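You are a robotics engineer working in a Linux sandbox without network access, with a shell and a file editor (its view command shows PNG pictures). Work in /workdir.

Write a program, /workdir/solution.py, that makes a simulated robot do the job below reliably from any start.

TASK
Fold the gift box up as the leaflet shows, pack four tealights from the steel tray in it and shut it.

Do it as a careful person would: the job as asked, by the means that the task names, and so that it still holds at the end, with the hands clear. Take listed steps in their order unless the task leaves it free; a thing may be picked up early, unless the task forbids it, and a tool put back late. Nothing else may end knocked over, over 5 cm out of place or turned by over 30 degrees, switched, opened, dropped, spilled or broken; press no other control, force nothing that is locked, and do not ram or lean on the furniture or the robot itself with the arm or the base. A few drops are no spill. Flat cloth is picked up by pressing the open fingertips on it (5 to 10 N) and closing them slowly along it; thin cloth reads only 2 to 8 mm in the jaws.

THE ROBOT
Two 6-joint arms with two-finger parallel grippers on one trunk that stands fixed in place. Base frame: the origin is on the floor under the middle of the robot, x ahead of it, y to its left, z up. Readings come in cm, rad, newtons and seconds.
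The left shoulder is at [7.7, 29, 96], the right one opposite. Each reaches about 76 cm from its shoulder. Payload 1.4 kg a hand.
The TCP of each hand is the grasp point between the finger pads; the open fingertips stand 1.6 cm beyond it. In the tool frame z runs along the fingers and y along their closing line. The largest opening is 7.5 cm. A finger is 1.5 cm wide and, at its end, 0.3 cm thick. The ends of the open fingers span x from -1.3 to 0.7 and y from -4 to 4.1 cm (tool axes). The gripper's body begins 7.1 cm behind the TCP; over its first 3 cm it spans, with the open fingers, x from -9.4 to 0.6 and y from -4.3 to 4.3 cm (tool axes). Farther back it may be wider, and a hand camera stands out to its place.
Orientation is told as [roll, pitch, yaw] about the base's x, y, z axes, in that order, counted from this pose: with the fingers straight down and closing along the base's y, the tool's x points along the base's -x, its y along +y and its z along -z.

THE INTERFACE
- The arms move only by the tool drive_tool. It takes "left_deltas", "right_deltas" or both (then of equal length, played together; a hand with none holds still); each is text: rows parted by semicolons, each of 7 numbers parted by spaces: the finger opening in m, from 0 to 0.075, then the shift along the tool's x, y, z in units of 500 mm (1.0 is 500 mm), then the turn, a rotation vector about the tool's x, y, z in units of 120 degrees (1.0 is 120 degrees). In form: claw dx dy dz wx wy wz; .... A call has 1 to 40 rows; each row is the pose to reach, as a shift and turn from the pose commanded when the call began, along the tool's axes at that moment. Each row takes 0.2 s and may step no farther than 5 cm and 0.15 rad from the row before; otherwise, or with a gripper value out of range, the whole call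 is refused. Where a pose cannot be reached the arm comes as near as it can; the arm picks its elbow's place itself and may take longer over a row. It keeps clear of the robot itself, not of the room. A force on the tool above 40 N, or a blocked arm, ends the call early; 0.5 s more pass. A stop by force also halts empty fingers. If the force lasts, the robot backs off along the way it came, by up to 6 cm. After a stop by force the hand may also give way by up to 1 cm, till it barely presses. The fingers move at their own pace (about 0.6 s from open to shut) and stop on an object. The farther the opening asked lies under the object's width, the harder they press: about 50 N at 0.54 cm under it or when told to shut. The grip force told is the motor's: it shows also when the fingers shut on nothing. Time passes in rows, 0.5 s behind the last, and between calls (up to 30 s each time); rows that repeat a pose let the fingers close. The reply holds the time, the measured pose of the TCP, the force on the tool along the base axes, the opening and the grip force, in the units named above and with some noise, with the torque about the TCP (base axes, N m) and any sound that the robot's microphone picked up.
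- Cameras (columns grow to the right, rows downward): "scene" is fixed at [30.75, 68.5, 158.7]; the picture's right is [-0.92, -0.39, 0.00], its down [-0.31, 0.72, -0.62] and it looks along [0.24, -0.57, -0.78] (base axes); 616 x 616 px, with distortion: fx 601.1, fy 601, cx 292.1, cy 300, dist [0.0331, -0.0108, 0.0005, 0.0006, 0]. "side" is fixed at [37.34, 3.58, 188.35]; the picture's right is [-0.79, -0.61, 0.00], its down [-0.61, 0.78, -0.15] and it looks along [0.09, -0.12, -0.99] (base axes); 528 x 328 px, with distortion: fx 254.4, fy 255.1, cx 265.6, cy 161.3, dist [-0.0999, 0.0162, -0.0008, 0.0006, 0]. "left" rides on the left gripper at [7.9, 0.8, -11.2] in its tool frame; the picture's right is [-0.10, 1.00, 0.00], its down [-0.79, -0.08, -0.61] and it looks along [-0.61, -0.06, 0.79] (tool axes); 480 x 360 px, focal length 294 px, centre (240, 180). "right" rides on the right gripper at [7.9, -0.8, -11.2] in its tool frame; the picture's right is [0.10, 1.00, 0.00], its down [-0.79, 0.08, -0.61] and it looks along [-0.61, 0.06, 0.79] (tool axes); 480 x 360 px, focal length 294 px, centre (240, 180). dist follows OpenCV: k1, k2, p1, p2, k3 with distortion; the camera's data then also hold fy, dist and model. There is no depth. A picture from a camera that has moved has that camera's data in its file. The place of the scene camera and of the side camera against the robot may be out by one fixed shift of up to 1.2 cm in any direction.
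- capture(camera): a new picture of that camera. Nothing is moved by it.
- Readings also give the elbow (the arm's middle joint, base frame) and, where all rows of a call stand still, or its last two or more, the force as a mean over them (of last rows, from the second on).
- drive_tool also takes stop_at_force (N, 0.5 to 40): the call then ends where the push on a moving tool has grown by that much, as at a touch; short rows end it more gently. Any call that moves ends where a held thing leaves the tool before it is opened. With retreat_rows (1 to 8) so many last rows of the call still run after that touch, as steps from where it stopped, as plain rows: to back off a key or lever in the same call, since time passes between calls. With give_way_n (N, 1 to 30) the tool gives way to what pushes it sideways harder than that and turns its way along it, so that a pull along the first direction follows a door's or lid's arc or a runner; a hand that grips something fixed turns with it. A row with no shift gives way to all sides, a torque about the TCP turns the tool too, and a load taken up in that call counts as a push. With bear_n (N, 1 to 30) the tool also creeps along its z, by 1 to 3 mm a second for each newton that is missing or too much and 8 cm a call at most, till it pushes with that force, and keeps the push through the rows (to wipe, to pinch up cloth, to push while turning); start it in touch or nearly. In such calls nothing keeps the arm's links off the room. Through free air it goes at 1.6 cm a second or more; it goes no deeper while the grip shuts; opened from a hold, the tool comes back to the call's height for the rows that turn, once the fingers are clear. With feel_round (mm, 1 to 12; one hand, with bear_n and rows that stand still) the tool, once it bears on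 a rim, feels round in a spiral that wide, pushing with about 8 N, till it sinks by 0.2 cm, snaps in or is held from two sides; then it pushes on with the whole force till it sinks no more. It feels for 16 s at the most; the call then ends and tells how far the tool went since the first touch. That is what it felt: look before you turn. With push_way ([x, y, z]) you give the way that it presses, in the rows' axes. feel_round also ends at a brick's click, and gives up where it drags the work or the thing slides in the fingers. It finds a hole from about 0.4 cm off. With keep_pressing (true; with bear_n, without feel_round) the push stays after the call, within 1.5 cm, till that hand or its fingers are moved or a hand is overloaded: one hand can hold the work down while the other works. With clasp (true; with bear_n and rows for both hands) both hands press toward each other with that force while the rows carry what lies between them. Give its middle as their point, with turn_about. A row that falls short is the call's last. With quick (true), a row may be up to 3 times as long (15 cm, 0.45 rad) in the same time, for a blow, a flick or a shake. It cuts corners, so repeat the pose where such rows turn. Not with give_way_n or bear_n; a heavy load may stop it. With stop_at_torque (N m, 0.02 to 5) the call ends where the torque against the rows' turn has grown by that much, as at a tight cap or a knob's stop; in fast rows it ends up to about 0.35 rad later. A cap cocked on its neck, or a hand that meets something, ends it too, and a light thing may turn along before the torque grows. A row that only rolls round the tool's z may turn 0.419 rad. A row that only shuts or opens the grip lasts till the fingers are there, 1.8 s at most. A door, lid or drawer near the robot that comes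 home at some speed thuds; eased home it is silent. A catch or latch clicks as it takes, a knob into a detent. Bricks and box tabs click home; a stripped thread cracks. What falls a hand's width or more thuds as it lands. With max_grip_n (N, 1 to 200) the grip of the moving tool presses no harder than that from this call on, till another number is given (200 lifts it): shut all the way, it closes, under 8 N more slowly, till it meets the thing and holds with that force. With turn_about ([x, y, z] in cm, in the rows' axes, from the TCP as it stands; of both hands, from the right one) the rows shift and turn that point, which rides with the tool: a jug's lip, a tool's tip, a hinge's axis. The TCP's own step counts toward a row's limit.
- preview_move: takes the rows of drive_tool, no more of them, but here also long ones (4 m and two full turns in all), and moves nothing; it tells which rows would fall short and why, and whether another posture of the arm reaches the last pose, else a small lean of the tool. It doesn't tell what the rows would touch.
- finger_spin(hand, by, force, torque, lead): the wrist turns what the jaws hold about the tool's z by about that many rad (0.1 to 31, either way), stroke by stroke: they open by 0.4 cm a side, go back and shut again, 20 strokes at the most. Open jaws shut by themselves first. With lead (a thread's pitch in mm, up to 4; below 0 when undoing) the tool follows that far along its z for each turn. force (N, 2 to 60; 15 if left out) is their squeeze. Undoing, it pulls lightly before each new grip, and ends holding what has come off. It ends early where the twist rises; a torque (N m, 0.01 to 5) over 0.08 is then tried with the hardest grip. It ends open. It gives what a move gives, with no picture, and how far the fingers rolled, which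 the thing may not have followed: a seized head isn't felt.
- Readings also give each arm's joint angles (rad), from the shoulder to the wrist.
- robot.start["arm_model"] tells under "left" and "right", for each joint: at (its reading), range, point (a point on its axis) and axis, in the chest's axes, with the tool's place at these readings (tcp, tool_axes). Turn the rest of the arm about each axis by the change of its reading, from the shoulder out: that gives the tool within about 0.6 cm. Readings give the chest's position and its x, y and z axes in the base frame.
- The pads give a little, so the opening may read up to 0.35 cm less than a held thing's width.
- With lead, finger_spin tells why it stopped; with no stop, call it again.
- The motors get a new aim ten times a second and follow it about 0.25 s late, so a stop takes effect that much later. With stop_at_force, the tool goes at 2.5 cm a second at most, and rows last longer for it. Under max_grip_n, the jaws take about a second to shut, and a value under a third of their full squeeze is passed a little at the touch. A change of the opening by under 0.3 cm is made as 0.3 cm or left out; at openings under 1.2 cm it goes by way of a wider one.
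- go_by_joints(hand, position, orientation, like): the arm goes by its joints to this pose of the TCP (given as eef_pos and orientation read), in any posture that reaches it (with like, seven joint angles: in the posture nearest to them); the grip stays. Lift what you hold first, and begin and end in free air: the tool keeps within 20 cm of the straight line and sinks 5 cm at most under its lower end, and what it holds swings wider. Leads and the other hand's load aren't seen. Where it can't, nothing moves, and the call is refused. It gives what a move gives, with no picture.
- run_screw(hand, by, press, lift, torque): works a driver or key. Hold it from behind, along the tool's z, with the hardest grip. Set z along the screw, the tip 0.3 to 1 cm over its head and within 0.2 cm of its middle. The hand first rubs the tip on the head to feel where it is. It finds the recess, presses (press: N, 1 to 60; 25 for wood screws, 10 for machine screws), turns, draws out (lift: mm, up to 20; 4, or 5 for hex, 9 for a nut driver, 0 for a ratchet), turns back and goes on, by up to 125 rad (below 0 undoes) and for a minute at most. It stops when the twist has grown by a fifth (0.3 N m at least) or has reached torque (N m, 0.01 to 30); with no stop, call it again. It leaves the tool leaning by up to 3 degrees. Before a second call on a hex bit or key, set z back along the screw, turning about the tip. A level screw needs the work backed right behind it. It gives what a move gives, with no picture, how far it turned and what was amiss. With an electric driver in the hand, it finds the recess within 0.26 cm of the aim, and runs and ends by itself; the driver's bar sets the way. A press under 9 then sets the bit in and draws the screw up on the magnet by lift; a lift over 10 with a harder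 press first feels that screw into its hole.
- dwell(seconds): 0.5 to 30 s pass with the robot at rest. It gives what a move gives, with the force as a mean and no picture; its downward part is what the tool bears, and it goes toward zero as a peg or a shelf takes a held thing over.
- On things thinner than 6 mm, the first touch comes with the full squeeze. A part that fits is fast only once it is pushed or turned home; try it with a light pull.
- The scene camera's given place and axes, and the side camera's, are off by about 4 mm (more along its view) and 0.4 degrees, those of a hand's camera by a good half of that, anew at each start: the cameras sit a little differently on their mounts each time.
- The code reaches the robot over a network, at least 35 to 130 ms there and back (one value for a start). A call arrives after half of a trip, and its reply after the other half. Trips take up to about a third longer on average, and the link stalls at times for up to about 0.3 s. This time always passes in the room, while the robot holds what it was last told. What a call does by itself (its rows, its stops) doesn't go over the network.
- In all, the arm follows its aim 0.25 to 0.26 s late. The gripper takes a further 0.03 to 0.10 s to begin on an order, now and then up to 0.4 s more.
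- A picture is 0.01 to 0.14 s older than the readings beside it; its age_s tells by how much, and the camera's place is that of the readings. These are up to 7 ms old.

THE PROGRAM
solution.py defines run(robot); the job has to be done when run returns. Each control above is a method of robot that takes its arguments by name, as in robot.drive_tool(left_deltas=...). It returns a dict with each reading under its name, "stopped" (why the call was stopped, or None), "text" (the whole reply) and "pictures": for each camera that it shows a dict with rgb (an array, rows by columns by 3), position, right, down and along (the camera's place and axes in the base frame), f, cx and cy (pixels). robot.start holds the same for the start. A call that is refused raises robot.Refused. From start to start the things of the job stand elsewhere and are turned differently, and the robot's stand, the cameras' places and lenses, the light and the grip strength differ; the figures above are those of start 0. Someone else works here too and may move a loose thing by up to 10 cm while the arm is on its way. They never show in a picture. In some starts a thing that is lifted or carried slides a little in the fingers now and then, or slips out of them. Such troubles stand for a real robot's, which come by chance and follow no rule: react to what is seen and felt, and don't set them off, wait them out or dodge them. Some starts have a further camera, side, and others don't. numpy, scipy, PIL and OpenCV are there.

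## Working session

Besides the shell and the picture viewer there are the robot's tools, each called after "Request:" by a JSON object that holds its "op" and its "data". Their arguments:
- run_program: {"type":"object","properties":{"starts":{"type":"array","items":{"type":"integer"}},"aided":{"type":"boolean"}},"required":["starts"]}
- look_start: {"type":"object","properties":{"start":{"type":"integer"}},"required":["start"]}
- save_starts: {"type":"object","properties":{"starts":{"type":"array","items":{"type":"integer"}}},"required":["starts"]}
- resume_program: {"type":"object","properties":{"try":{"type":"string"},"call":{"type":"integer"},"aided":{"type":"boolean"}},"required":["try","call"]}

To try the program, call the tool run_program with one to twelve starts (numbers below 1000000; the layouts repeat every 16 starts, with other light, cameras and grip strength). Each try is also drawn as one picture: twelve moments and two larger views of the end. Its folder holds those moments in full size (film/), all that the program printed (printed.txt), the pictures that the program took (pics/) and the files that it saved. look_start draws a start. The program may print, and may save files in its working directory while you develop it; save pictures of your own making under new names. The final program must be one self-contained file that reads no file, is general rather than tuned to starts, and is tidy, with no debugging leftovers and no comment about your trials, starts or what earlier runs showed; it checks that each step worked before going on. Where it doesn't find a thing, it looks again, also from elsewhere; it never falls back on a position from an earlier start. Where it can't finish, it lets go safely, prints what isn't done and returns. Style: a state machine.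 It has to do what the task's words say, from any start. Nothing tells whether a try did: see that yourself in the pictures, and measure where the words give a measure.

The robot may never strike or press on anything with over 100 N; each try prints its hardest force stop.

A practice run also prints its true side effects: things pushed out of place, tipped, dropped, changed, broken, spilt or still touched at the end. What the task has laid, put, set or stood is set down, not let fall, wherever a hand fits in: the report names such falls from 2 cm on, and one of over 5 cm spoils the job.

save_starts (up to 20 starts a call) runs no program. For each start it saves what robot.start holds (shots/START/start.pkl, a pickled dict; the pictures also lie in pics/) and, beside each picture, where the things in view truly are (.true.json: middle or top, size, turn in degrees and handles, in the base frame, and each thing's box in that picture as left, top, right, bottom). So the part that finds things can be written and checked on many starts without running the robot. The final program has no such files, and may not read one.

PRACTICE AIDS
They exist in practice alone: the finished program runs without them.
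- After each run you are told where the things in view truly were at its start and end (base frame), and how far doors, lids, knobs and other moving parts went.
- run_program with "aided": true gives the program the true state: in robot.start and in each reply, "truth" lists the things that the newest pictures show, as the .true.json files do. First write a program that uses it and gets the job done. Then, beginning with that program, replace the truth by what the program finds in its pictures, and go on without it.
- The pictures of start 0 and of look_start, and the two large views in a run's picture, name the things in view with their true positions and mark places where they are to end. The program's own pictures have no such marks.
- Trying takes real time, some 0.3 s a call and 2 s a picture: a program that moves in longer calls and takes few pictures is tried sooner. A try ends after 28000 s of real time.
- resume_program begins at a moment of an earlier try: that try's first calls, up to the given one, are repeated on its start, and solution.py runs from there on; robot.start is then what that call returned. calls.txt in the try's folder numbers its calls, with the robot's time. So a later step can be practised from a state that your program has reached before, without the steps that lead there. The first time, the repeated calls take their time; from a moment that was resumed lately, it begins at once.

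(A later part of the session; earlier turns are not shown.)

```bash
cd /workdir; ls; wc -l src/*.py ex.py dev.py solution.py; cat solution.py; cat dev.py
```

```text
__pycache__
an1.py
an2.py
an3.py
an4.py
an5.py
an6.py
cam.py
dev.py
ex.py
lib.py
mont.py
outline.py
pics
runs
shots
solution.py
src
start0
t1.py
t2.py
tab.py
v
vis.py
  154 src/a_geometry.py
  100 src/b_box.py
  149 src/c_pictures.py
  186 src/d_belief.py
  209 src/e_arms.py
  356 ex.py
   73 dev.py
   11 solution.py
 1238 total
import sys; sys.path.insert(0,'/workdir')
from ex import *
def run(robot):
    _,b=restore('/workdir/runs/044_start4/flap.pkl',robot); x=X(b); be=b.belief
    b.robot.only=('back','lid','w+','w-','flap','be+','be-')
    f=Roll(b,L); b.move(L,Stop(f.F(0,(0.33,1.5)))); b.grip(L,3); b.move(L,Stop(f.F(0,(0.33,10)))); x.park(L)
    for name,along,r,target in (('wing+',22.5,4.01,168),):
        flatten(x,R,name,along,r,x.goto(R,name,along),target,d=4.6,hold=5)
    pack(x,R); front_stop(x,L); save(None,b,'packed')
    lift_by_wing(x,R,'wing+')
    shut_lid(x,R,L); b.view('scene')
"""Development helpers (not part of the solution)."""
import glob, pickle, os, sys
SRC=''.join(open(f).read() for f in sorted(glob.glob('/workdir/src/*.py')))
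exec(compile(SRC,'/workdir/v/all.py','exec'),globals())
open('/workdir/v/all.py','w').write(SRC)
np.set_printoptions(linewidth=220,suppress=True,precision=2)
TRUE={'front wall':'front','wall top':'rim','inner wall':'inner','back wall':'back','lid':'lid','lid flap':'flap','right side':'side+','left side':'side-','right front ear':'front ear+','left front ear':'front ear-','right back ear':'back ear+','left back ear':'back ear-','right lid wing':'wing+','left lid wing':'wing-'}
def short(n): return n.replace('front ear','fe').replace('back ear','be').replace('side','s').replace('wing','w')
class Spy:
    """Wraps the robot: counts calls, keeps the truth."""
    def __init__(s,robot,n=0):
        s.only=(); s.r=robot; s.start=robot.start; s.Refused=robot.Refused; s.n=n; s.truth={}; s.lights=[]; s.last=robot.start; s.note(robot.start)
    def note(s,r):
        if 't' in r: s.last=r
        for t in r.get('truth') or []: s.truth[t['name']]=dict(t,n=s.n)
        if r.get('truth'): s.lights=[t for t in r['truth'] if t['name']=='tealight']
        txt=[l for l in r.get('text','').split('\n') if any(w in l for w in('short','sound','stop','clear')) and 'so far' not in l]
        if txt or r.get('stopped'): print('   [%d] !!'%s.n,[t[:150] for t in txt] or r.get('stopped'))
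    def __getattr__(s,k):
        def f(**a):
            s.n+=1; r=getattr(s.r,k)(**a); s.note(r); return r
        return f
    def angles(s): return ' '.join('%s=%.0f%s'%(short(TRUE[n[9:]]),t['now'],'' if t['n']==s.n else '?') for n,t in sorted(s.truth.items()) if 'now' in t and abs(t['now'])>1.5 and (not s.only or short(TRUE[n[9:]]) in s.only))
    def box(s):
        b=s.truth.get('gift box'); return '' if not b else '%.1f %.1f %.0f'%(*b['centre'][:2],b['yaw'])+(' tilt %s'%b['tilt'] if b['tilt'] else '')
def draw(belief,view,k=1):
    im=cv2.resize(view.rgb[:,:,::-1],None,fx=k,fy=k,interpolation=cv2.INTER_CUBIC).copy()
    pix,nor,idx,backed,_,_=belief.edge_rows(view)
    if len(pix):
        off,ok=view.find_edges(pix,nor,backed,3); ok&=np.abs(off)<1.5
        for a,c,o in zip(pix,backed,ok): cv2.circle(im,tuple(((a+.5)*k*8).astype(int)-4),9,((255,0,0) if c else (0,160,0)) if o else (0,0,255),-1,cv2.LINE_AA,3)
    return im
def say(body,hand,tag=''):
    a=body.arms[hand]; I=inverse(body.belief.box); p=(I@a.tip)[:3,3]; d=(I@a.aimed_tip)[:3,3]; spy=body.robot
    r=np.degrees(I[:3,:3]@rotation_vector(a.tip[:3,:3]@a.aimed_tip[:3,:3].T))
    f=lambda v:','.join('%.1f'%x for x in v)
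    print('[%d] %s %s tip %s err %s g%.1f N%.0f | %s | %s'%(spy.n,tag,hand[0],f(p),f(p-d),a.opening,a.squeeze,spy.angles(),spy.box()))
def look(body,name,tag='',k=1):
    v=body.view(name); b=body.belief; ag,sh=b.see(v)
    cv2.imwrite('fit_%03d_%s.png'%(body.robot.n,name),draw(b,v,k))
    print('[%d] look %s %s %d/%d box %s %.1f table %.2f | %s'%(body.robot.n,name,tag,ag.sum(),sh.sum(),b.x[:2],np.degrees(b.x[2]),b.table,' '.join('%s=%.0f~%.0f'%(short(h),a,b.doubt(h)) for h,a in b.angles.items() if abs(a)>2)))
    return v
def save(obj,body,name):
    r=body.robot; body.robot=None
    pickle.dump((obj,body,r.n,r.truth),open(name+'.pkl','wb')); body.robot=r; print('CHECKPOINT',name,'call',r.n)
def restore(path,robot):
    obj,body,n,truth=pickle.load(open(path,'rb')); body.robot=Spy(robot,n); body.robot.truth={**truth,**body.robot.truth}
    for a in body.arms.values(): a.__dict__.setdefault('extra',np.zeros(6))
    return obj,body
START=int(os.getcwd().split('start')[-1]) if 'start' in os.getcwd() else -1
if START>=0: sys.stdout=open('log.txt','w',buffering=1)
def rebase(b,robot,n):
    """Continue with an older belief from a later moment."""
    b.robot.n=n
    for h,a in b.arms.items():
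        a.read(robot.start); a.gap=a.opening
        if a.tip[2,3]>b.belief.table+2: b.swing(h,a.tip)
NAME={v:'gift box '+k for k,v in TRUE.items()}
def crease_frame(be,name,along):
    """x: inward, z: up, origin on the table under the crease."""
    p=PANELS[name]; out=np.cross([0,0,1],p.axis)
    m=pose(np.c_[-out,np.cross([0,0,1],-out),[0,0,1]],[*p.pivot[:2],0])
    m[:3,3]+=np.abs(p.axis)*along
    return be.poses()[p.parent]@m
def best_yaw(arm,C,x=0,tilts=(0,35)):
    best=[]
    for yaw in (90,-90):
        cost=0
        for t in tilts:
            T=C@pose(ry(t)@attitude(yaw,0),[x,0,1]); q=arm.solve(T); d,an=arm.shortfall(T)
            cost+=d+10*an+0.3*abs(q[5])
        best.append((cost,yaw))
    return min(best)[1]
```

```bash
cd /workdir; cat src/a_geometry.py src/b_box.py src/c_pictures.py
```

```text
import re

import cv2
import numpy as np
from scipy import ndimage
from scipy.spatial.transform import Rotation

# ---------------------------------------------------------------- geometry
# Lengths are in cm, forces in N; angles are in degrees unless they are joint angles.

HANDS = ("left", "right")
FINGERS_DOWN = np.diag([-1.0, 1.0, -1.0])


class Failed(Exception):
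    """A step that cannot be finished."""


def rotation(vector):
    return cv2.Rodrigues(np.asarray(vector, float))[0]


def rotation_vector(matrix):
    return Rotation.from_matrix(matrix).as_rotvec()


def rx(degrees):
    return rotation([np.radians(degrees), 0, 0])


def ry(degrees):
    return rotation([0, np.radians(degrees), 0])


def rz(degrees):
    return rotation([0, 0, np.radians(degrees)])


def sin(degrees):
    return np.sin(np.radians(degrees))


def cos(degrees):
    return np.cos(np.radians(degrees))


def wrap(degrees):
    return (degrees + 180) % 360 - 180


def pose(turn=None, place=(0, 0, 0)):
    m = np.eye(4)
    if turn is not None:
        m[:3, :3] = turn
    m[:3, 3] = place
    return m


def inverse(m):
    return pose(m[:3, :3].T, -m[:3, :3].T @ m[:3, 3])


def apply(m, points):
    return np.asarray(points, float) @ m[:3, :3].T + m[:3, 3]


def turn_about(vector, point):
    r = rotation(vector)
    return pose(r, point - r @ point)


def between(a, b, share):
    turn = rotation(share * rotation_vector(a[:3, :3].T @ b[:3, :3]))
    return pose(a[:3, :3] @ turn, a[:3, 3] + share * (b[:3, 3] - a[:3, 3]))


def apart(a, b):
    """Distance and angle (rad) between two poses."""
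    return (np.linalg.norm(b[:3, 3] - a[:3, 3]),
            np.linalg.norm(rotation_vector(a[:3, :3].T @ b[:3, :3])))


def twists_at(axes, point):
    """Unit shifts along three axes (columns) and unit turns about them, through a point."""
    return np.block([[axes.T, np.zeros((3, 3))], [np.cross(point, axes.T), axes.T]])


def attitude(yaw, pitch=0.0, roll=0.0):
    """Tool axes. The fingers' sloping backs face `yaw`, the camera sits opposite;
    a positive pitch leans the hand toward `yaw`, a positive roll toward `yaw` - 90."""
    return rz(yaw) @ ry(pitch) @ rx(roll) @ FINGERS_DOWN


# ---------------------------------------------------------------- arm kinematics

JOINTS = [0, 1, 3, 4, 5, 6]
TIP = pose(place=(0, 0, 1.6))  # the fingertips, seen from the TCP


class Chain:
    """Kinematics of one arm, up to the point between its fingertips."""

    def __init__(self, model, chest):
        self.zero = np.array(model["at"])[JOINTS]
        self.limits = np.array(model["range"])[JOINTS]
        self.points = apply(chest, np.array(model["point"])[JOINTS])
        axes = np.array(model["axis"])[JOINTS] @ chest[:3, :3].T
        self.axes = axes / np.linalg.norm(axes, axis=1)[:, None]
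        tool = Rotation.from_matrix(np.array(model["tool_axes"]).T).as_matrix()
        self.home = chest @ pose(tool, model["tcp"]) @ TIP

    def forward(self, q):
        """The tip's pose, and a point on each joint's axis with that axis."""
        m, points, axes = np.eye(4), np.empty((6, 3)), np.empty((6, 3))
        for i in range(6):
            points[i] = m[:3, :3] @ self.points[i] + m[:3, 3]
            axes[i] = m[:3, :3] @ self.axes[i]
            m = m @ turn_about(self.axes[i] * (q[i] - self.zero[i]), self.points[i])
        return m @ self.home, points, axes

    def tip(self, q):
        return self.forward(q)[0]

    def jacobian(self, q):
        m, points, axes = self.forward(q)
        return np.vstack([np.cross(axes, m[:3, 3] - points).T, axes.T])

    def guess(self, goal):
        offset = goal[:3, 3] - self.points[0]
        bearing = np.arctan2(offset[1], offset[0])
        fin = np.arctan2(-goal[1, 0], -goal[0, 0])
        roll = np.radians(wrap(np.degrees(fin - bearing)))
        return np.array([bearing, 0.7, 1.5, 0.9, 1.57, np.clip(roll, -2, 2)]) * [
            np.sign(self.axes[0][2]), 1, 1, 1, 1, -np.sign(self.axes[0][2])]

    def solve(self, goal, q, low, high):
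        """Joint angles for a tip pose; at a joint's limit the place counts before the attitude."""
        weight = np.array([1, 1, 1, 4, 4, 4.0])
        q = np.clip(q, low, high)
        for _ in range(40):
            m, points, axes = self.forward(q)
            turn = cv2.Rodrigues(goal[:3, :3] @ m[:3, :3].T)[0].ravel()
            error = np.r_[goal[:3, 3] - m[:3, 3], turn] * weight
            jac = np.vstack([np.cross(axes, m[:3, 3] - points).T, axes.T]) * weight[:, None]
            for _ in range(2):
                step = np.linalg.solve(jac.T @ jac + 0.05 * np.eye(6), jac.T @ error)
                held = ((q <= low) & (step < 0)) | ((q >= high) & (step > 0))
                if not held.any():
                    break
                jac[:, held] = 0
            if np.abs(step).max() < 2e-4:
                break
            q = np.clip(q + step * min(1, 0.3 / np.abs(step).max()), low, high)
        return q


# ---------------------------------------------------------------- the box's cut
# Box frame: origin under the middle of the floor, y toward the lid, z up.
# Panels of the +x side end in "+", their mirror images in "-".

CARD = 0.26
HALF_WIDTH, HALF_LENGTH, WALL = 8.15, 8.65, 4.77
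EAR_CREASE, LID_CREASE, FLAP_CREASE, WING_CREASE = 8.32, 13.42, 29.72, 7.65


class Panel:
    """A convex piece of card, hinged on its parent; the outline lies in the flat blank."""

    def __init__(self, parent, pivot, axis, outline):
        self.parent = parent
        self.pivot = np.array([*pivot, CARD / 2])
        self.axis = np.array([*axis, 0.0])
        self.outline = np.array(outline, float)
        sides = np.roll(self.outline, -1, 0) - self.outline
        outward = np.c_[sides[:, 1], -sides[:, 0], np.zeros(len(sides))]
        self.normals = np.vstack([outward, [0, 0, 1], [0, 0, -1]])
        self.levels = np.r_[(outward[:, :2] * self.outline).sum(1), CARD, 0]
        samples, tangents = [], []
        for corner, side in zip(self.outline, sides):
            length = np.linalg.norm(side)
            count = max(1, int(length / 0.55))
            samples += [[*(corner + side * (i + 0.5) / count), 0] for i in range(count)]
            tangents += [[*(side / length), 0]] * count
        self.samples, self.tangents = np.array(samples), np.array(tangents)


def cut_blank():
    def mirror(outline):
        return [(-x, y) for x, y in outline][::-1]

    def whole(half):
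        return half + mirror(half)

    panels = {
        "floor": Panel(None, (0, 0), (1, 0), whole([(8.15, -8.65), (8.15, 8.65)])),
        "front": Panel("floor", (0, -8.65), (-1, 0), whole([(8.2, -13.42), (8.2, -8.65)])),
        "rim": Panel("front", (0, -13.42), (-1, 0), whole([(7.9, -14.1), (8.1, -13.42)])),
        "inner": Panel("rim", (0, -14.1), (-1, 0), whole([(7.55, -18.78), (7.85, -14.1)])),
        "back": Panel("floor", (0, 8.65), (1, 0), whole([(8.15, 8.65), (8.15, 13.42)])),
        "lid": Panel("back", (0, 13.42), (1, 0), whole([(7.65, 13.42), (7.65, 29.72)])),
        "flap": Panel("lid", (0, 29.72), (1, 0), whole([(7.1, 29.72), (6.0, 33.55)])),
    }
    for s, tag in ((1, "+"), (-1, "-")):
        sided = list if s > 0 else mirror
        panels["side" + tag] = Panel("floor", (8.15 * s, 0), (0, -s), sided(
            [(8.15, -8.32), (12.9, -8.32), (12.9, 8.32), (8.15, 8.32)]))
        panels["front ear" + tag] = Panel("side" + tag, (0, -8.32), (-1, 0), sided(
            [(8.4, -14.3), (11.65, -14.3), (12.7, -12.3), (12.7, -8.32), (8.4, -8.32)]))
        panels["back ear" + tag] = Panel("side" + tag, (0, 8.32), (1, 0), sided(
            [(8.45, 8.32), (12.72, 8.32), (12.72, 11.9), (11.66, 13.78), (8.45, 13.78)]))
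        panels["wing" + tag] = Panel("lid", (7.65 * s, 0), (0, -s), sided(
            [(7.65, 13.9), (8.95, 14.5), (10.0, 15.6), (10.85, 16.8), (11.66, 18.3),
             (11.66, 27.4), (7.65, 28.8)]))
    return panels


PANELS = cut_blank()
NAMES = list(PANELS)
HINGES = NAMES[1:]


def hangs_on(name, hinge):
    while name is not None and name != hinge:
        name = PANELS[name].parent
    return name is not None


MOVES_WITH = np.array([[hangs_on(name, hinge) for hinge in HINGES] for name in NAMES], float)


def panel_poses(box, angles):
    poses = {}
    for name, panel in PANELS.items():
        if panel.parent is None:
            poses[name] = box
        else:
            fold = turn_about(panel.axis * np.radians(angles.get(name, 0.0)), panel.pivot)
            poses[name] = poses[panel.parent] @ fold
    return poses


def first_hits(poses, origin, directions):
    """For each ray the index of the first panel that it meets (or -1), and how far off."""
    depth, index = np.full(len(directions), 1e9), np.full(len(directions), -1)
    for i, (name, panel) in enumerate(PANELS.items()):
        local = inverse(poses[name])
        rate = directions @ local[:3, :3].T @ panel.normals.T
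        rate[np.abs(rate) < 1e-9] = 1e-9
        crossing = (panel.levels - panel.normals @ apply(local, origin)) / rate
        enters = np.where(rate < 0, crossing, 0).max(1)
        leaves = np.where(rate > 0, crossing, 1e9).min(1)
        nearer = (enters < leaves) & (enters < depth)
        depth[nearer], index[nearer] = enters[nearer], i
    return index, depth


# ---------------------------------------------------------------- pictures

class View:
    """A picture with its lens, and the arm readings that go with it."""

    def __init__(self, name, picture, joints, gaps):
        self.name, self.joints, self.gaps = name, joints, gaps
        self.rgb = picture["rgb"]
        axes = np.c_[picture["right"], picture["down"], picture["along"]]
        self.told = pose(Rotation.from_matrix(axes).as_matrix(), picture["position"])
        self.focal = np.array([picture["f"], picture.get("fy", picture["f"])])
        self.centre = np.array([picture["cx"], picture["cy"]]) - 0.5
        self.dist = picture.get("dist")
        light = np.log(cv2.GaussianBlur(self.rgb.astype(np.float32), (0, 0), 0.7) + 8)
        # Red over blue, red over green and brightness, all as logarithms.
        self.tones = np.dstack([light[..., 0] - light[..., 2], light[..., 0] - light[..., 1],
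                                light.mean(-1)])
        self.card = self.card_tone()

    def card_tone(self):
        tones = self.tones.reshape(-1, 3)[::7]
        warm, red, bright = tones.T
        brown = (warm > 0.25) & (warm < 0.85) & (red > 0.08) & (red < 0.33) & (bright > 4.3)
        if brown.sum() < 30:
            return np.array([0.48, 0.18, 5.0])
        tone = np.array([np.percentile(warm[brown], 70, method="nearest"), 0, 0])
        for _ in range(3):
            tone = np.median(tones[brown & (np.abs(warm - tone[0]) < 0.09)], 0)
        return tone

    def is_card(self, tones):
        warm, red, bright = np.moveaxis(tones - self.card, -1, 0)
        return (warm > -0.15) & (warm < 0.35) & (np.abs(red - 0.02) < 0.11) & (bright > -1.3)

    def distortion(self, xy):
        k1, k2, p1, p2, k3 = self.dist
        x, y = xy[..., 0], xy[..., 1]
        r = np.minimum(x * x + y * y, 3.0)
        gain = k1 * r + k2 * r ** 2 + k3 * r ** 3
        return np.stack([x * gain + 2 * p1 * x * y + p2 * (r + 2 * x * x),
                         y * gain + p1 * (r + 2 * y * y) + 2 * p2 * x * y], -1)

    def project(self, camera, points):
        local = apply(inverse(camera), points)
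        xy = local[..., :2] / np.maximum(local[..., 2:], 1e-3)
        if self.dist is not None:
            xy = xy + self.distortion(xy)
        return np.where(local[..., 2:] > 1, xy * self.focal + self.centre, -1e4)

    def rays(self, camera, pixels):
        seen = xy = (np.asarray(pixels, float) - self.centre) / self.focal
        if self.dist is not None:
            for _ in range(8):
                xy = seen - self.distortion(xy)
        return xy @ camera[:3, :2].T + camera[:3, 2]

    def inside(self, pixels, margin=4):
        size = np.array(self.rgb.shape[1::-1])
        return ((pixels > margin) & (pixels < size - 1 - margin)).all(-1)

    def sample(self, pixels):
        pixels = pixels.astype(np.float32)
        return cv2.remap(self.tones, pixels[..., 0], pixels[..., 1], cv2.INTER_LINEAR,
                         borderMode=cv2.BORDER_REPLICATE)

    def card_edges(self, camera, poses):
        """The card's edges that should show: points, pixels, outward normals in the picture,
        panel indices, and whether more card lies behind them."""
        parts = [(apply(poses[name], panel.samples), panel.tangents @ poses[name][:3, :3].T,
                  np.tile(poses[name][:3, 2], (len(panel.samples), 1)),
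                  np.full(len(panel.samples), i)) for i, (name, panel) in enumerate(PANELS.items())]
        points, tangents, faces, index = (np.concatenate(part) for part in zip(*parts))
        sight = points - camera[:3, 3]
        from_above = (sight * faces).sum(1) < 0
        from_outside = (sight * np.cross(tangents, faces)).sum(1) < 0
        points = points + faces * CARD * (from_above != from_outside)[:, None]
        pixels = self.project(camera, points)
        keep = self.inside(pixels)
        points, tangents, index, pixels, from_above = (
            a[keep] for a in (points, tangents, index, pixels, from_above))
        along = self.project(camera, points + 0.05 * tangents) - pixels
        along /= np.linalg.norm(along, axis=1)[:, None] + 1e-9
        normals = np.c_[-along[:, 1], along[:, 0]] * np.where(from_above, 1, -1)[:, None]
        probes = np.vstack([pixels + step * normals for step in (-1.0, 2.5, 5.0)])
        hit, depth = (a.reshape(3, -1)
                      for a in first_hits(poses, camera[:3, 3], self.rays(camera, probes)))
        free = (hit[1] < 0) & (hit[2] < 0)
        backed = (hit[1] >= 0) & (hit[2] >= 0) & (depth[1] > depth[0] + 2.0)
        keep = (hit[0] == index) & (free | backed)
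        return points[keep], pixels[keep], normals[keep], index[keep], backed[keep]

    def find_edges(self, pixels, normals, backed, reach):
        """How far along its normal each edge is found, and whether it is found."""
        steps = np.arange(-reach - 3, reach + 3.01, 0.5)
        lines = pixels[:, None] + steps[:, None] * normals[:, None]
        along = np.c_[-normals[:, 1], normals[:, 0]][:, None]
        tones = sum(self.sample(lines + k * along) for k in (-1.5, 0, 1.5)) / 3
        near = (tones[:, :-12] + tones[:, 2:-10]) / 2
        far = (tones[:, 12:] + tones[:, 10:-2]) / 2
        change = tones[:, 8:-4] - tones[:, 4:-8]
        steps = steps[6:-6]
        onto_table = (self.is_card(near) & (near[..., 0] - far[..., 0] > 0.1)
                      & (far[..., 2] > self.card[2] - 0.7))
        onto_card = self.is_card(near) & self.is_card(far)
        score = np.where(backed[:, None], onto_card * np.abs(change[..., 2]) * 1.4,
                         onto_table * (change[..., 2] - 0.8 * change[..., 0]))
        best = np.argmax(score * (1 - 0.4 * (steps / reach) ** 2), 1)
        peak = np.clip(best, 1, len(steps) - 2)
        a, b, c = (score[np.arange(len(pixels)), peak + k] for k in (-1, 0, 1))
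        fine = np.clip(0.5 * (c - a) / np.maximum(2 * b - a - c, 1e-6), -0.5, 0.5)
        return steps[peak] + 0.5 * fine, (best == peak) & (b > 0.1)

    def on_level(self, camera, pixels, height):
        """Where the pixels' rays meet a level plane."""
        rays = self.rays(camera, pixels)
        return camera[:3, 3] + rays * (height - camera[2, 3]) / np.minimum(rays[..., 2:], -0.05)

    def find_tealights(self, camera, height):
        """The middles of pale discs of wax in pink rings, the wax lying at that height."""
        warm, red, _ = np.moveaxis(self.tones, -1, 0)
        pink = (red > 0.4) & (red > warm + 0.03)
        labels, count = ndimage.label(ndimage.binary_fill_holes(pink) & ~pink)
        middles = []
        for i, window in enumerate(ndimage.find_objects(labels)):
            rows, columns = np.nonzero(labels[window] == i + 1)
            if len(rows) < 6:
                continue
            pixels = np.c_[columns + window[1].start, rows + window[0].start]
            points = self.on_level(camera, pixels, height)
            radii = 2 * np.sqrt(np.maximum(np.linalg.eigvalsh(np.cov(points[:, :2].T)), 0))
            if radii[0] > 0.65 * radii[1] and 0.8 < radii.mean() < 2.0:
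                middles.append(points.mean(0))
        return middles

    def find_fingertip(self, expected):
        """The end of a dark finger that enters the picture from below, or None."""
        left, top = np.round(expected).astype(int) - 16
        bright = self.tones[top:top + 40, left:left + 33, 2]
        dark, ground = np.percentile(bright[-6:], 20), np.median(bright[:8])
        if ground - dark < 0.7 or bright[:5].min() < ground - 0.35:
            return None
        labels, _ = ndimage.label(np.exp(bright) < (np.exp(dark) + np.exp(ground)) / 2)
        rows, columns = np.nonzero(labels == np.bincount(labels[-1][labels[-1] > 0]).argmax())
        end = columns[rows <= rows.min() + 3]
        if np.ptp(end) > 13:
            return None
        return np.array([left + end.mean(), top + rows.min() - 0.5])
```

```bash
cd /workdir; cat src/d_belief.py src/e_arms.py
```

```text
# ---------------------------------------------------------------- belief

class Belief:
    """An iterated Kalman filter over the box's place, its creases, the table's height,
    and the errors of the joint readings and of the cameras' mounts."""

    PLACE, TABLE, ANGLES, JITTER = slice(0, 3), 3, slice(4, 18), slice(18, 24)
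    OFFSETS = {"left": slice(24, 30), "right": slice(30, 36)}
    MOUNTS = {"left": slice(36, 42), "right": slice(42, 48),
              "scene": slice(48, 54), "side": slice(54, 60)}
    JITTER_SPREAD = [0.1] * 3 + [0.004] * 3

    def __init__(self, chains):
        self.chains = chains
        self.x = np.zeros(60)
        spread = np.zeros(60)
        spread[self.PLACE], spread[self.TABLE] = [2, 2, 0.05], 2.0
        spread[self.ANGLES], spread[self.JITTER] = 0.002, self.JITTER_SPREAD
        for hand in HANDS:
            spread[self.OFFSETS[hand]] = np.radians([1.0, 2.0, 2.5, 3.5, 2.0, 2.5])
            spread[self.MOUNTS[hand]] = [0.2, 0.2, 0.3] + [0.005] * 3
        for name in ("scene", "side"):
            spread[self.MOUNTS[name]] = [0.8, 0.8, 1.0] + [0.007] * 3
        self.cov = np.diag(spread ** 2)

    # -- what is believed

    @property
    def table(self):
        return self.x[self.TABLE]

    @property
    def box(self):
        return pose(rotation([0, 0, self.x[2]]), [self.x[0], self.x[1], self.table])

    @property
    def angles(self):
        return dict(zip(HINGES, np.degrees(self.x[self.ANGLES])))

    def poses(self):
        return panel_poses(self.box, self.angles)

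    def doubt(self, hinge):
        i = self.ANGLES.start + HINGES.index(hinge)
        return np.degrees(np.sqrt(self.cov[i, i]))

    def offsets(self, hand):
        return self.x[self.OFFSETS[hand]]

    def camera(self, view):
        """The camera's pose, and how each unknown would move it."""
        twists = np.zeros((len(self.x), 6))
        mount, jitter = self.x[self.MOUNTS[view.name]], self.x[self.JITTER]
        camera = view.told @ pose(rotation(mount[3:]), mount[:3])
        if view.name in HANDS:
            chain, q = self.chains[view.name], view.joints[view.name]
            tip, points, axes = chain.forward(q + self.offsets(view.name))
            camera = tip @ pose(rotation(jitter[3:]), jitter[:3]) @ inverse(chain.tip(q)) @ camera
            twists[self.OFFSETS[view.name]] = np.c_[np.cross(points, axes), axes]
            twists[self.JITTER] = twists_at(tip[:3, :3], tip[:3, 3])
        twists[self.MOUNTS[view.name]] = twists_at(camera[:3, :3], camera[:3, 3])
        return camera, twists

    # -- what is expected after a deed

    def reset(self, index, value, spread):
        self.x[index] = value
        self.cov[index, :] = self.cov[:, index] = 0
        index = np.arange(len(self.x))[index]
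        self.cov[index, index] = np.square(spread)

    def expect_angle(self, hinge, degrees, spread):
        self.reset(self.ANGLES.start + HINGES.index(hinge), np.radians(degrees), np.radians(spread))

    def expect_shift(self, spread, degrees, box=None):
        if box is not None:
            self.x[self.PLACE] = box[0, 3], box[1, 3], np.arctan2(box[1, 0], box[0, 0])
        self.cov[:3, :3] += np.diag([spread, spread, np.radians(degrees)]) ** 2

    # -- what is measured

    def measure(self, jacobian, residual, noise):
        jacobian = np.atleast_2d(jacobian)
        total = jacobian @ self.cov @ jacobian.T + noise ** 2 * np.eye(len(jacobian))
        gain = np.linalg.solve(total, jacobian @ self.cov).T
        self.x += gain @ np.atleast_1d(residual)
        self.cov -= gain @ jacobian @ self.cov
        self.cov = (self.cov + self.cov.T) / 2

    def see_fingertips(self, view):
        """The hand's own fingertips show how its camera sits."""
        half = view.gaps[view.name] / 2
        for y in ([0.0] if half < 0.05 else [-half - 0.17, half + 0.17] if half > 2 else []):
            tip = self.chains[view.name].tip(view.joints[view.name])
            corner = apply(tip, [0.62, y, -0.1])
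            mount = self.x[self.MOUNTS[view.name]]

            def pixel(m):
                return view.project(view.told @ pose(rotation(m[3:]), m[:3]), corner)

            found = view.find_fingertip(pixel(mount))
            if found is not None:
                jacobian = np.zeros((2, len(self.x)))
                jacobian[:, self.MOUNTS[view.name]] = np.transpose(
                    [(pixel(mount + 1e-3 * e) - pixel(mount)) / 1e-3 for e in np.eye(6)])
                self.measure(jacobian, found - pixel(mount), 1.5)

    def hidden(self, view, camera, points):
        """Which points lie behind an arm, or behind the viewing hand's own fingers."""
        hidden = np.zeros(len(points), bool)
        sight = points - camera[:3, 3]
        for hand in HANDS:
            if hand == view.name:
                continue
            centres, radii = arm_spheres(self.chains[hand], view.joints[hand] + self.offsets(hand))
            centres = centres - camera[:3, 3]
            share = np.clip(sight @ centres.T / (sight ** 2).sum(1)[:, None], 0, 1)
            miss = np.linalg.norm(sight[:, None] * share[..., None] - centres, axis=2)
            hidden |= (miss < radii).any(1)
        return hidden

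    def edge_rows(self, view):
        """The edges that should show, with how each unknown would move them in the picture."""
        camera, camera_twists = self.camera(view)
        poses = self.poses()
        edges = view.card_edges(camera, poses)
        clear = ~self.hidden(view, camera, edges[0])
        points, pixels, normals, index, backed = (a[clear] for a in edges)
        slope = np.stack([((view.project(camera, points + 0.01 * e) - pixels) * normals).sum(1)
                          for e in np.eye(3)], 1) / 0.01
        lever = np.c_[slope, np.cross(points, slope)]
        jacobian = -lever @ camera_twists.T
        jacobian[:, :4] = lever @ twists_at(np.eye(3), self.box[:3, 3])[[0, 1, 5, 2]].T
        axes = np.array([poses[h][:3, :3] @ PANELS[h].axis for h in HINGES])
        pivots = np.array([apply(poses[h], PANELS[h].pivot) for h in HINGES])
        jacobian[:, self.ANGLES] = lever @ np.c_[np.cross(pivots, axes), axes].T * MOVES_WITH[index]
        noise = np.hypot(1.0, 0.15 * np.linalg.norm(slope, axis=1)) * np.where(backed, 1.5, 1)
        return pixels, normals, index, backed, jacobian, noise

    def see(self, view):
        """Fit the card's edges in a picture. Returns, per panel, the edge points that agree
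        with the fit and those that should show."""
        if view.name in HANDS:
            self.see_fingertips(view)
        self.reset(self.JITTER, 0, self.JITTER_SPREAD)
        prior, information, cov = self.x.copy(), np.linalg.inv(self.cov), self.cov
        for widest in (45, 32, 22, 15, 10, 7, 5, 3, 3):
            pixels, normals, index, backed, jacobian, noise = self.edge_rows(view)
            if len(pixels) < 6:
                self.x = prior
                return np.zeros(len(NAMES)), np.zeros(len(NAMES))
            doubt = np.sqrt(((jacobian @ self.cov) * jacobian).sum(1))
            reach = int(np.clip(3 * np.percentile(doubt, 90), 3, widest))
            offsets, found = view.find_edges(pixels, normals, backed, reach)
            found &= np.abs(offsets) < 3 * doubt + 3
            width = np.minimum(3 * doubt + 3, reach)
            step = np.zeros(len(prior))
            for share in (1, 0.6, 0.4, 0.3):
                miss = offsets - jacobian @ step
                weight = (found / (1 + (miss / (share * width)) ** 2) ** 2
                          / np.maximum(noise, width / 3) ** 2)
                cov = np.linalg.inv(information + jacobian.T @ (jacobian * weight[:, None]))
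                step = cov @ (jacobian.T @ (weight * offsets) - information @ (self.x - prior))
            self.x += step
        self.cov = (cov + cov.T) / 2
        agree = found & (np.abs(offsets - jacobian @ step) < 1.5)
        return (np.bincount(index[agree], minlength=len(NAMES)),
                np.bincount(index, minlength=len(NAMES)))


# Spheres that cover the hand: x, y, z from the fingertips, and a radius.
HAND_SPHERES = np.array([
    (-0.5, 0, -1, 1.3), (-1.5, 0, -3.5, 2.5), (-2, 0, -7, 3.5), (-6.5, 0, -7, 3.5),
    (-2, 3, -9, 3), (-2, -3, -9, 3), (-7, 3, -9, 3), (-7, -3, -9, 3),
    (-4.4, 0, -13, 3.5), (-4.4, 0, -17, 3.8), (2, 0, -12.8, 1.2), (5, 0, -12.8, 1.2),
    (7.9, 0, -12.8, 2.2)])


def arm_spheres(chain, q):
    tip, points, _ = chain.forward(q)
    links = [a + (b - a) * share for a, b in zip(points[1:4], points[2:5])
             for share in np.linspace(0, 1, 6)]
    return (np.vstack([apply(tip, HAND_SPHERES[:, :3]), links]),
            np.r_[HAND_SPHERES[:, 3], np.full(len(links), 4.5)])


# ---------------------------------------------------------------- moving the arms

STIFFNESS = np.array([80, 80, 80, 12, 10, 10.0])  # of the joints, N m per rad
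DEAD_BAND = np.array([0.006, 0.024, 0.016, 0.026, 0.019, 0.016])  # from their friction, rad


class Stop:
    """A place on a hand's way: the tip's pose, the opening, and the force to push with
    at a point that lies `aside` along the fingers' closing line."""

    def __init__(self, tip, gap=None, force=(0, 0, 0), speed=2.5, aside=0.0):
        self.tip, self.gap, self.speed = tip, gap, speed
        self.force = np.r_[force, np.cross(aside * tip[:3, 1], force)]


class Arm:
    """Turns ways of the true fingertips into commands that allow for the joints' offsets,
    friction and softness."""

    def __init__(self, hand, chain, belief, reply):
        self.hand, self.chain, self.belief = hand, chain, belief
        self.read(reply)
        self.restart()

    def restart(self):
        self.command = self.chain.tip(self.joints)
        self.aim, self.lead = self.joints.copy(), np.zeros(6)
        self.gap, self.force, self.extra = self.opening, np.zeros(6), np.zeros(6)

    def read(self, reply):
        self.joints = np.array(reply[self.hand + "_joint angles"])[JOINTS]
        self.opening = reply[self.hand + "_finger_gap"]
        self.squeeze = reply[self.hand + "_grip_force"]

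    @property
    def tip(self):
        return self.chain.tip(self.joints + self.belief.offsets(self.hand))

    @property
    def aimed_tip(self):
        return self.chain.tip(self.aim + self.belief.offsets(self.hand))

    def solve(self, tip, near=None):
        """The joint readings at which the true fingertips stand at a pose."""
        offsets = self.belief.offsets(self.hand)
        low, high = self.chain.limits.T + offsets + [[0.06], [-0.06]]
        low[2], high[3] = 0.7 + offsets[2], 1.42 + offsets[3]
        start = self.chain.guess(tip) if near is None else near + offsets
        return self.chain.solve(tip, start, low, high) - offsets

    def shortfall(self, tip):
        return apart(tip, self.chain.tip(self.solve(tip) + self.belief.offsets(self.hand)))

    def steps(self, stops):
        """Joint aims, openings and forces, one for each row."""
        tip, q, gap, force, steps = self.aimed_tip, self.aim, self.gap, self.force, []
        for stop in stops:
            end_gap = gap if stop.gap is None else stop.gap
            distance, angle = apart(tip, stop.tip)
            count = int(np.ceil(max(distance / stop.speed, angle / min(0.13, 0.1 * stop.speed),
                                    abs(end_gap - gap) / 2.5,
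                                    np.linalg.norm(stop.force[:3] - force[:3]) / 4, 0.1) - 0.05))
            for i in range(1, count + 1):
                share = i / count
                q = self.solve(between(tip, stop.tip, share), q)
                steps.append((q, gap + share * (end_gap - gap), force + share * (stop.force - force)))
            tip, gap, force = stop.tip, end_gap, stop.force
        return steps

    def command_for(self, q, lead, force):
        torque = self.chain.jacobian(q).T @ (force + self.extra) / 100
        low, high = self.chain.limits.T + [[0.005], [-0.005]]
        return self.chain.tip(np.clip(q + lead + torque / STIFFNESS, low, high))

    def commands(self, steps):
        """Lead each joint by its dead band in the way that it goes."""
        rows = []
        for q, gap, force in steps:
            rate = np.clip((q - self.aim) / 0.003, -1, 1)
            self.lead = rate * DEAD_BAND + (1 - np.abs(rate)) * self.lead * 0.7
            self.aim, self.gap, self.force = q, gap, force
            rows.append((self.command_for(q, self.lead, force), gap))
        return rows

    def text_for(self, rows):
        """The rows (tip pose, opening) as drive_tool takes them."""
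        origin, lines = TIP @ inverse(self.command), []
        for self.command, gap in rows:
            delta = origin @ self.command @ inverse(TIP)
            numbers = np.r_[np.clip(gap, 0, 7.5) / 100, delta[:3, 3] / 50,
                            rotation_vector(delta[:3, :3]) / np.radians(120)]
            lines.append(" ".join(f"{n:.6f}" for n in numbers))
        return "; ".join(lines)

    def insist(self, limit, gain=0.8):
        """Push harder from now on, by what would take up the tip's lag."""
        jacobian = self.chain.jacobian(self.joints)[:3]
        softness = jacobian / STIFFNESS @ jacobian.T / 100
        extra = self.extra[:3] + gain * np.linalg.solve(softness, (self.aimed_tip - self.tip)[:3, 3])
        self.extra[:3] = extra * min(1, limit / np.linalg.norm(extra))

    def correction(self):
        """A row that takes up what the joints still lack of their aims."""
        lack = self.aim - self.joints
        onward = np.sign(lack) * np.maximum(np.sign(lack) * self.lead + np.abs(lack), DEAD_BAND)
        self.lead = np.where(np.abs(lack) > 0.003, np.clip(onward, -2 * DEAD_BAND, 2 * DEAD_BAND),
                             0.5 * self.lead)
        return [(self.command_for(self.aim, self.lead, self.force), self.gap)]


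class Stopped(Exception):
    """A move that the robot cut short."""


class Body:
    """The robot: both arms and the cameras."""

    def __init__(self, robot):
        self.robot = robot
        start = robot.start
        chest = pose(np.array(start["chest axes"]).T, start["chest position"])
        chains = {hand: Chain(start["arm_model"][hand], chest) for hand in HANDS}
        self.belief = Belief(chains)
        self.arms = {hand: Arm(hand, chains[hand], self.belief, start) for hand in HANDS}
        self.fixed_cameras = [name for name in start["pictures"] if name not in HANDS]
        self.heard = ""

    def call(self, control, **arguments):
        reply = getattr(self.robot, control)(**arguments)
        if "left_joint angles" in reply:
            for arm in self.arms.values():
                arm.read(reply)
        self.heard += "".join(line for line in reply["text"].split("\n") if "sound" in line)
        return reply

    def view(self, name):
        picture = self.call("capture", camera=name)["pictures"][name]
        return View(name, picture, {hand: arm.joints for hand, arm in self.arms.items()},
                    {hand: arm.opening for hand, arm in self.arms.items()})

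    def wait(self, seconds):
        self.call("dwell", seconds=seconds)

    def play(self, rows, through=True, **options):
        """Send rows (tip pose, opening) for one hand or both, split where they step too far."""
        length = max(len(r) for r in rows.values())
        rows = {hand: r + r[-1:] * (length - len(r)) for hand, r in rows.items()}
        last = {hand: self.arms[hand].command for hand in rows}
        fine = {hand: [] for hand in rows}
        to_tcp = inverse(TIP)
        for i in range(length):
            spans = [apart(last[hand] @ to_tcp, rows[hand][i][0] @ to_tcp) for hand in rows]
            parts = int(max(max(d / 4.7, a / 0.147) for d, a in spans)) + 1
            for hand in rows:
                tip, gap = rows[hand][i]
                fine[hand] += [(between(last[hand], tip, (k + 1) / parts), gap) for k in range(parts)]
                last[hand] = tip
        done, count = 0, len(next(iter(fine.values())))
        while done < count:
            reply = self.call("drive_tool", **options, **{
                hand + "_deltas": self.arms[hand].text_for(fine[hand][done:done + 40])
                for hand in fine})
            stop = reply["stopped"] or ("out of reach" if "short by" in reply["text"] else "")
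            if through and "held thing left" in stop:
                done += int(re.search(r"row (\d+)", stop)[1])
                for hand in fine:
                    self.arms[hand].command = self.arms[hand].chain.tip(self.arms[hand].joints)
                    fine[hand] = fine[hand][min(done, count - 1):]
                return self.play(fine, through, **options)
            if stop:
                for hand in fine:
                    self.arms[hand].restart()
                raise Stopped(stop)
            done += 40

    def move(self, hand, *stops, **options):
        self.move_both({hand: stops}, **options)

    def move_both(self, ways, **options):
        self.play({hand: self.arms[hand].commands(self.arms[hand].steps(stops))
                   for hand, stops in ways.items()}, **options)

    def grip(self, hand, gap, force=200):
        """Move the fingers alone, and wait until they are there."""
        arm = self.arms[hand]
        arm.gap = gap
        self.play({hand: [(arm.command, gap)]}, max_grip_n=force)

    def settle(self, hand, tolerance=0.2, tries=3):
        """Bring a hand that is in free air to where it was sent."""
        arm = self.arms[hand]
        for _ in range(tries):
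            if apart(arm.tip, arm.aimed_tip)[0] < tolerance:
                break
            self.play({hand: arm.correction()})

    def swing(self, hand, tip):
        """Go by the joints; this also makes the robot's own aim known again."""
        arm = self.arms[hand]
        q = arm.solve(tip)
        command = arm.chain.tip(q)
        tcp = command @ inverse(TIP)
        self.call("go_by_joints", hand=hand, position=tcp[:3, 3].tolist(),
                  orientation=Rotation.from_matrix(tcp[:3, :3] @ FINGERS_DOWN).as_euler("xyz").tolist(),
                  like=np.insert(q, 2, 0).tolist())
        arm.command, arm.aim = command, q
        arm.lead, arm.force, arm.extra = np.zeros((3, 6))
```

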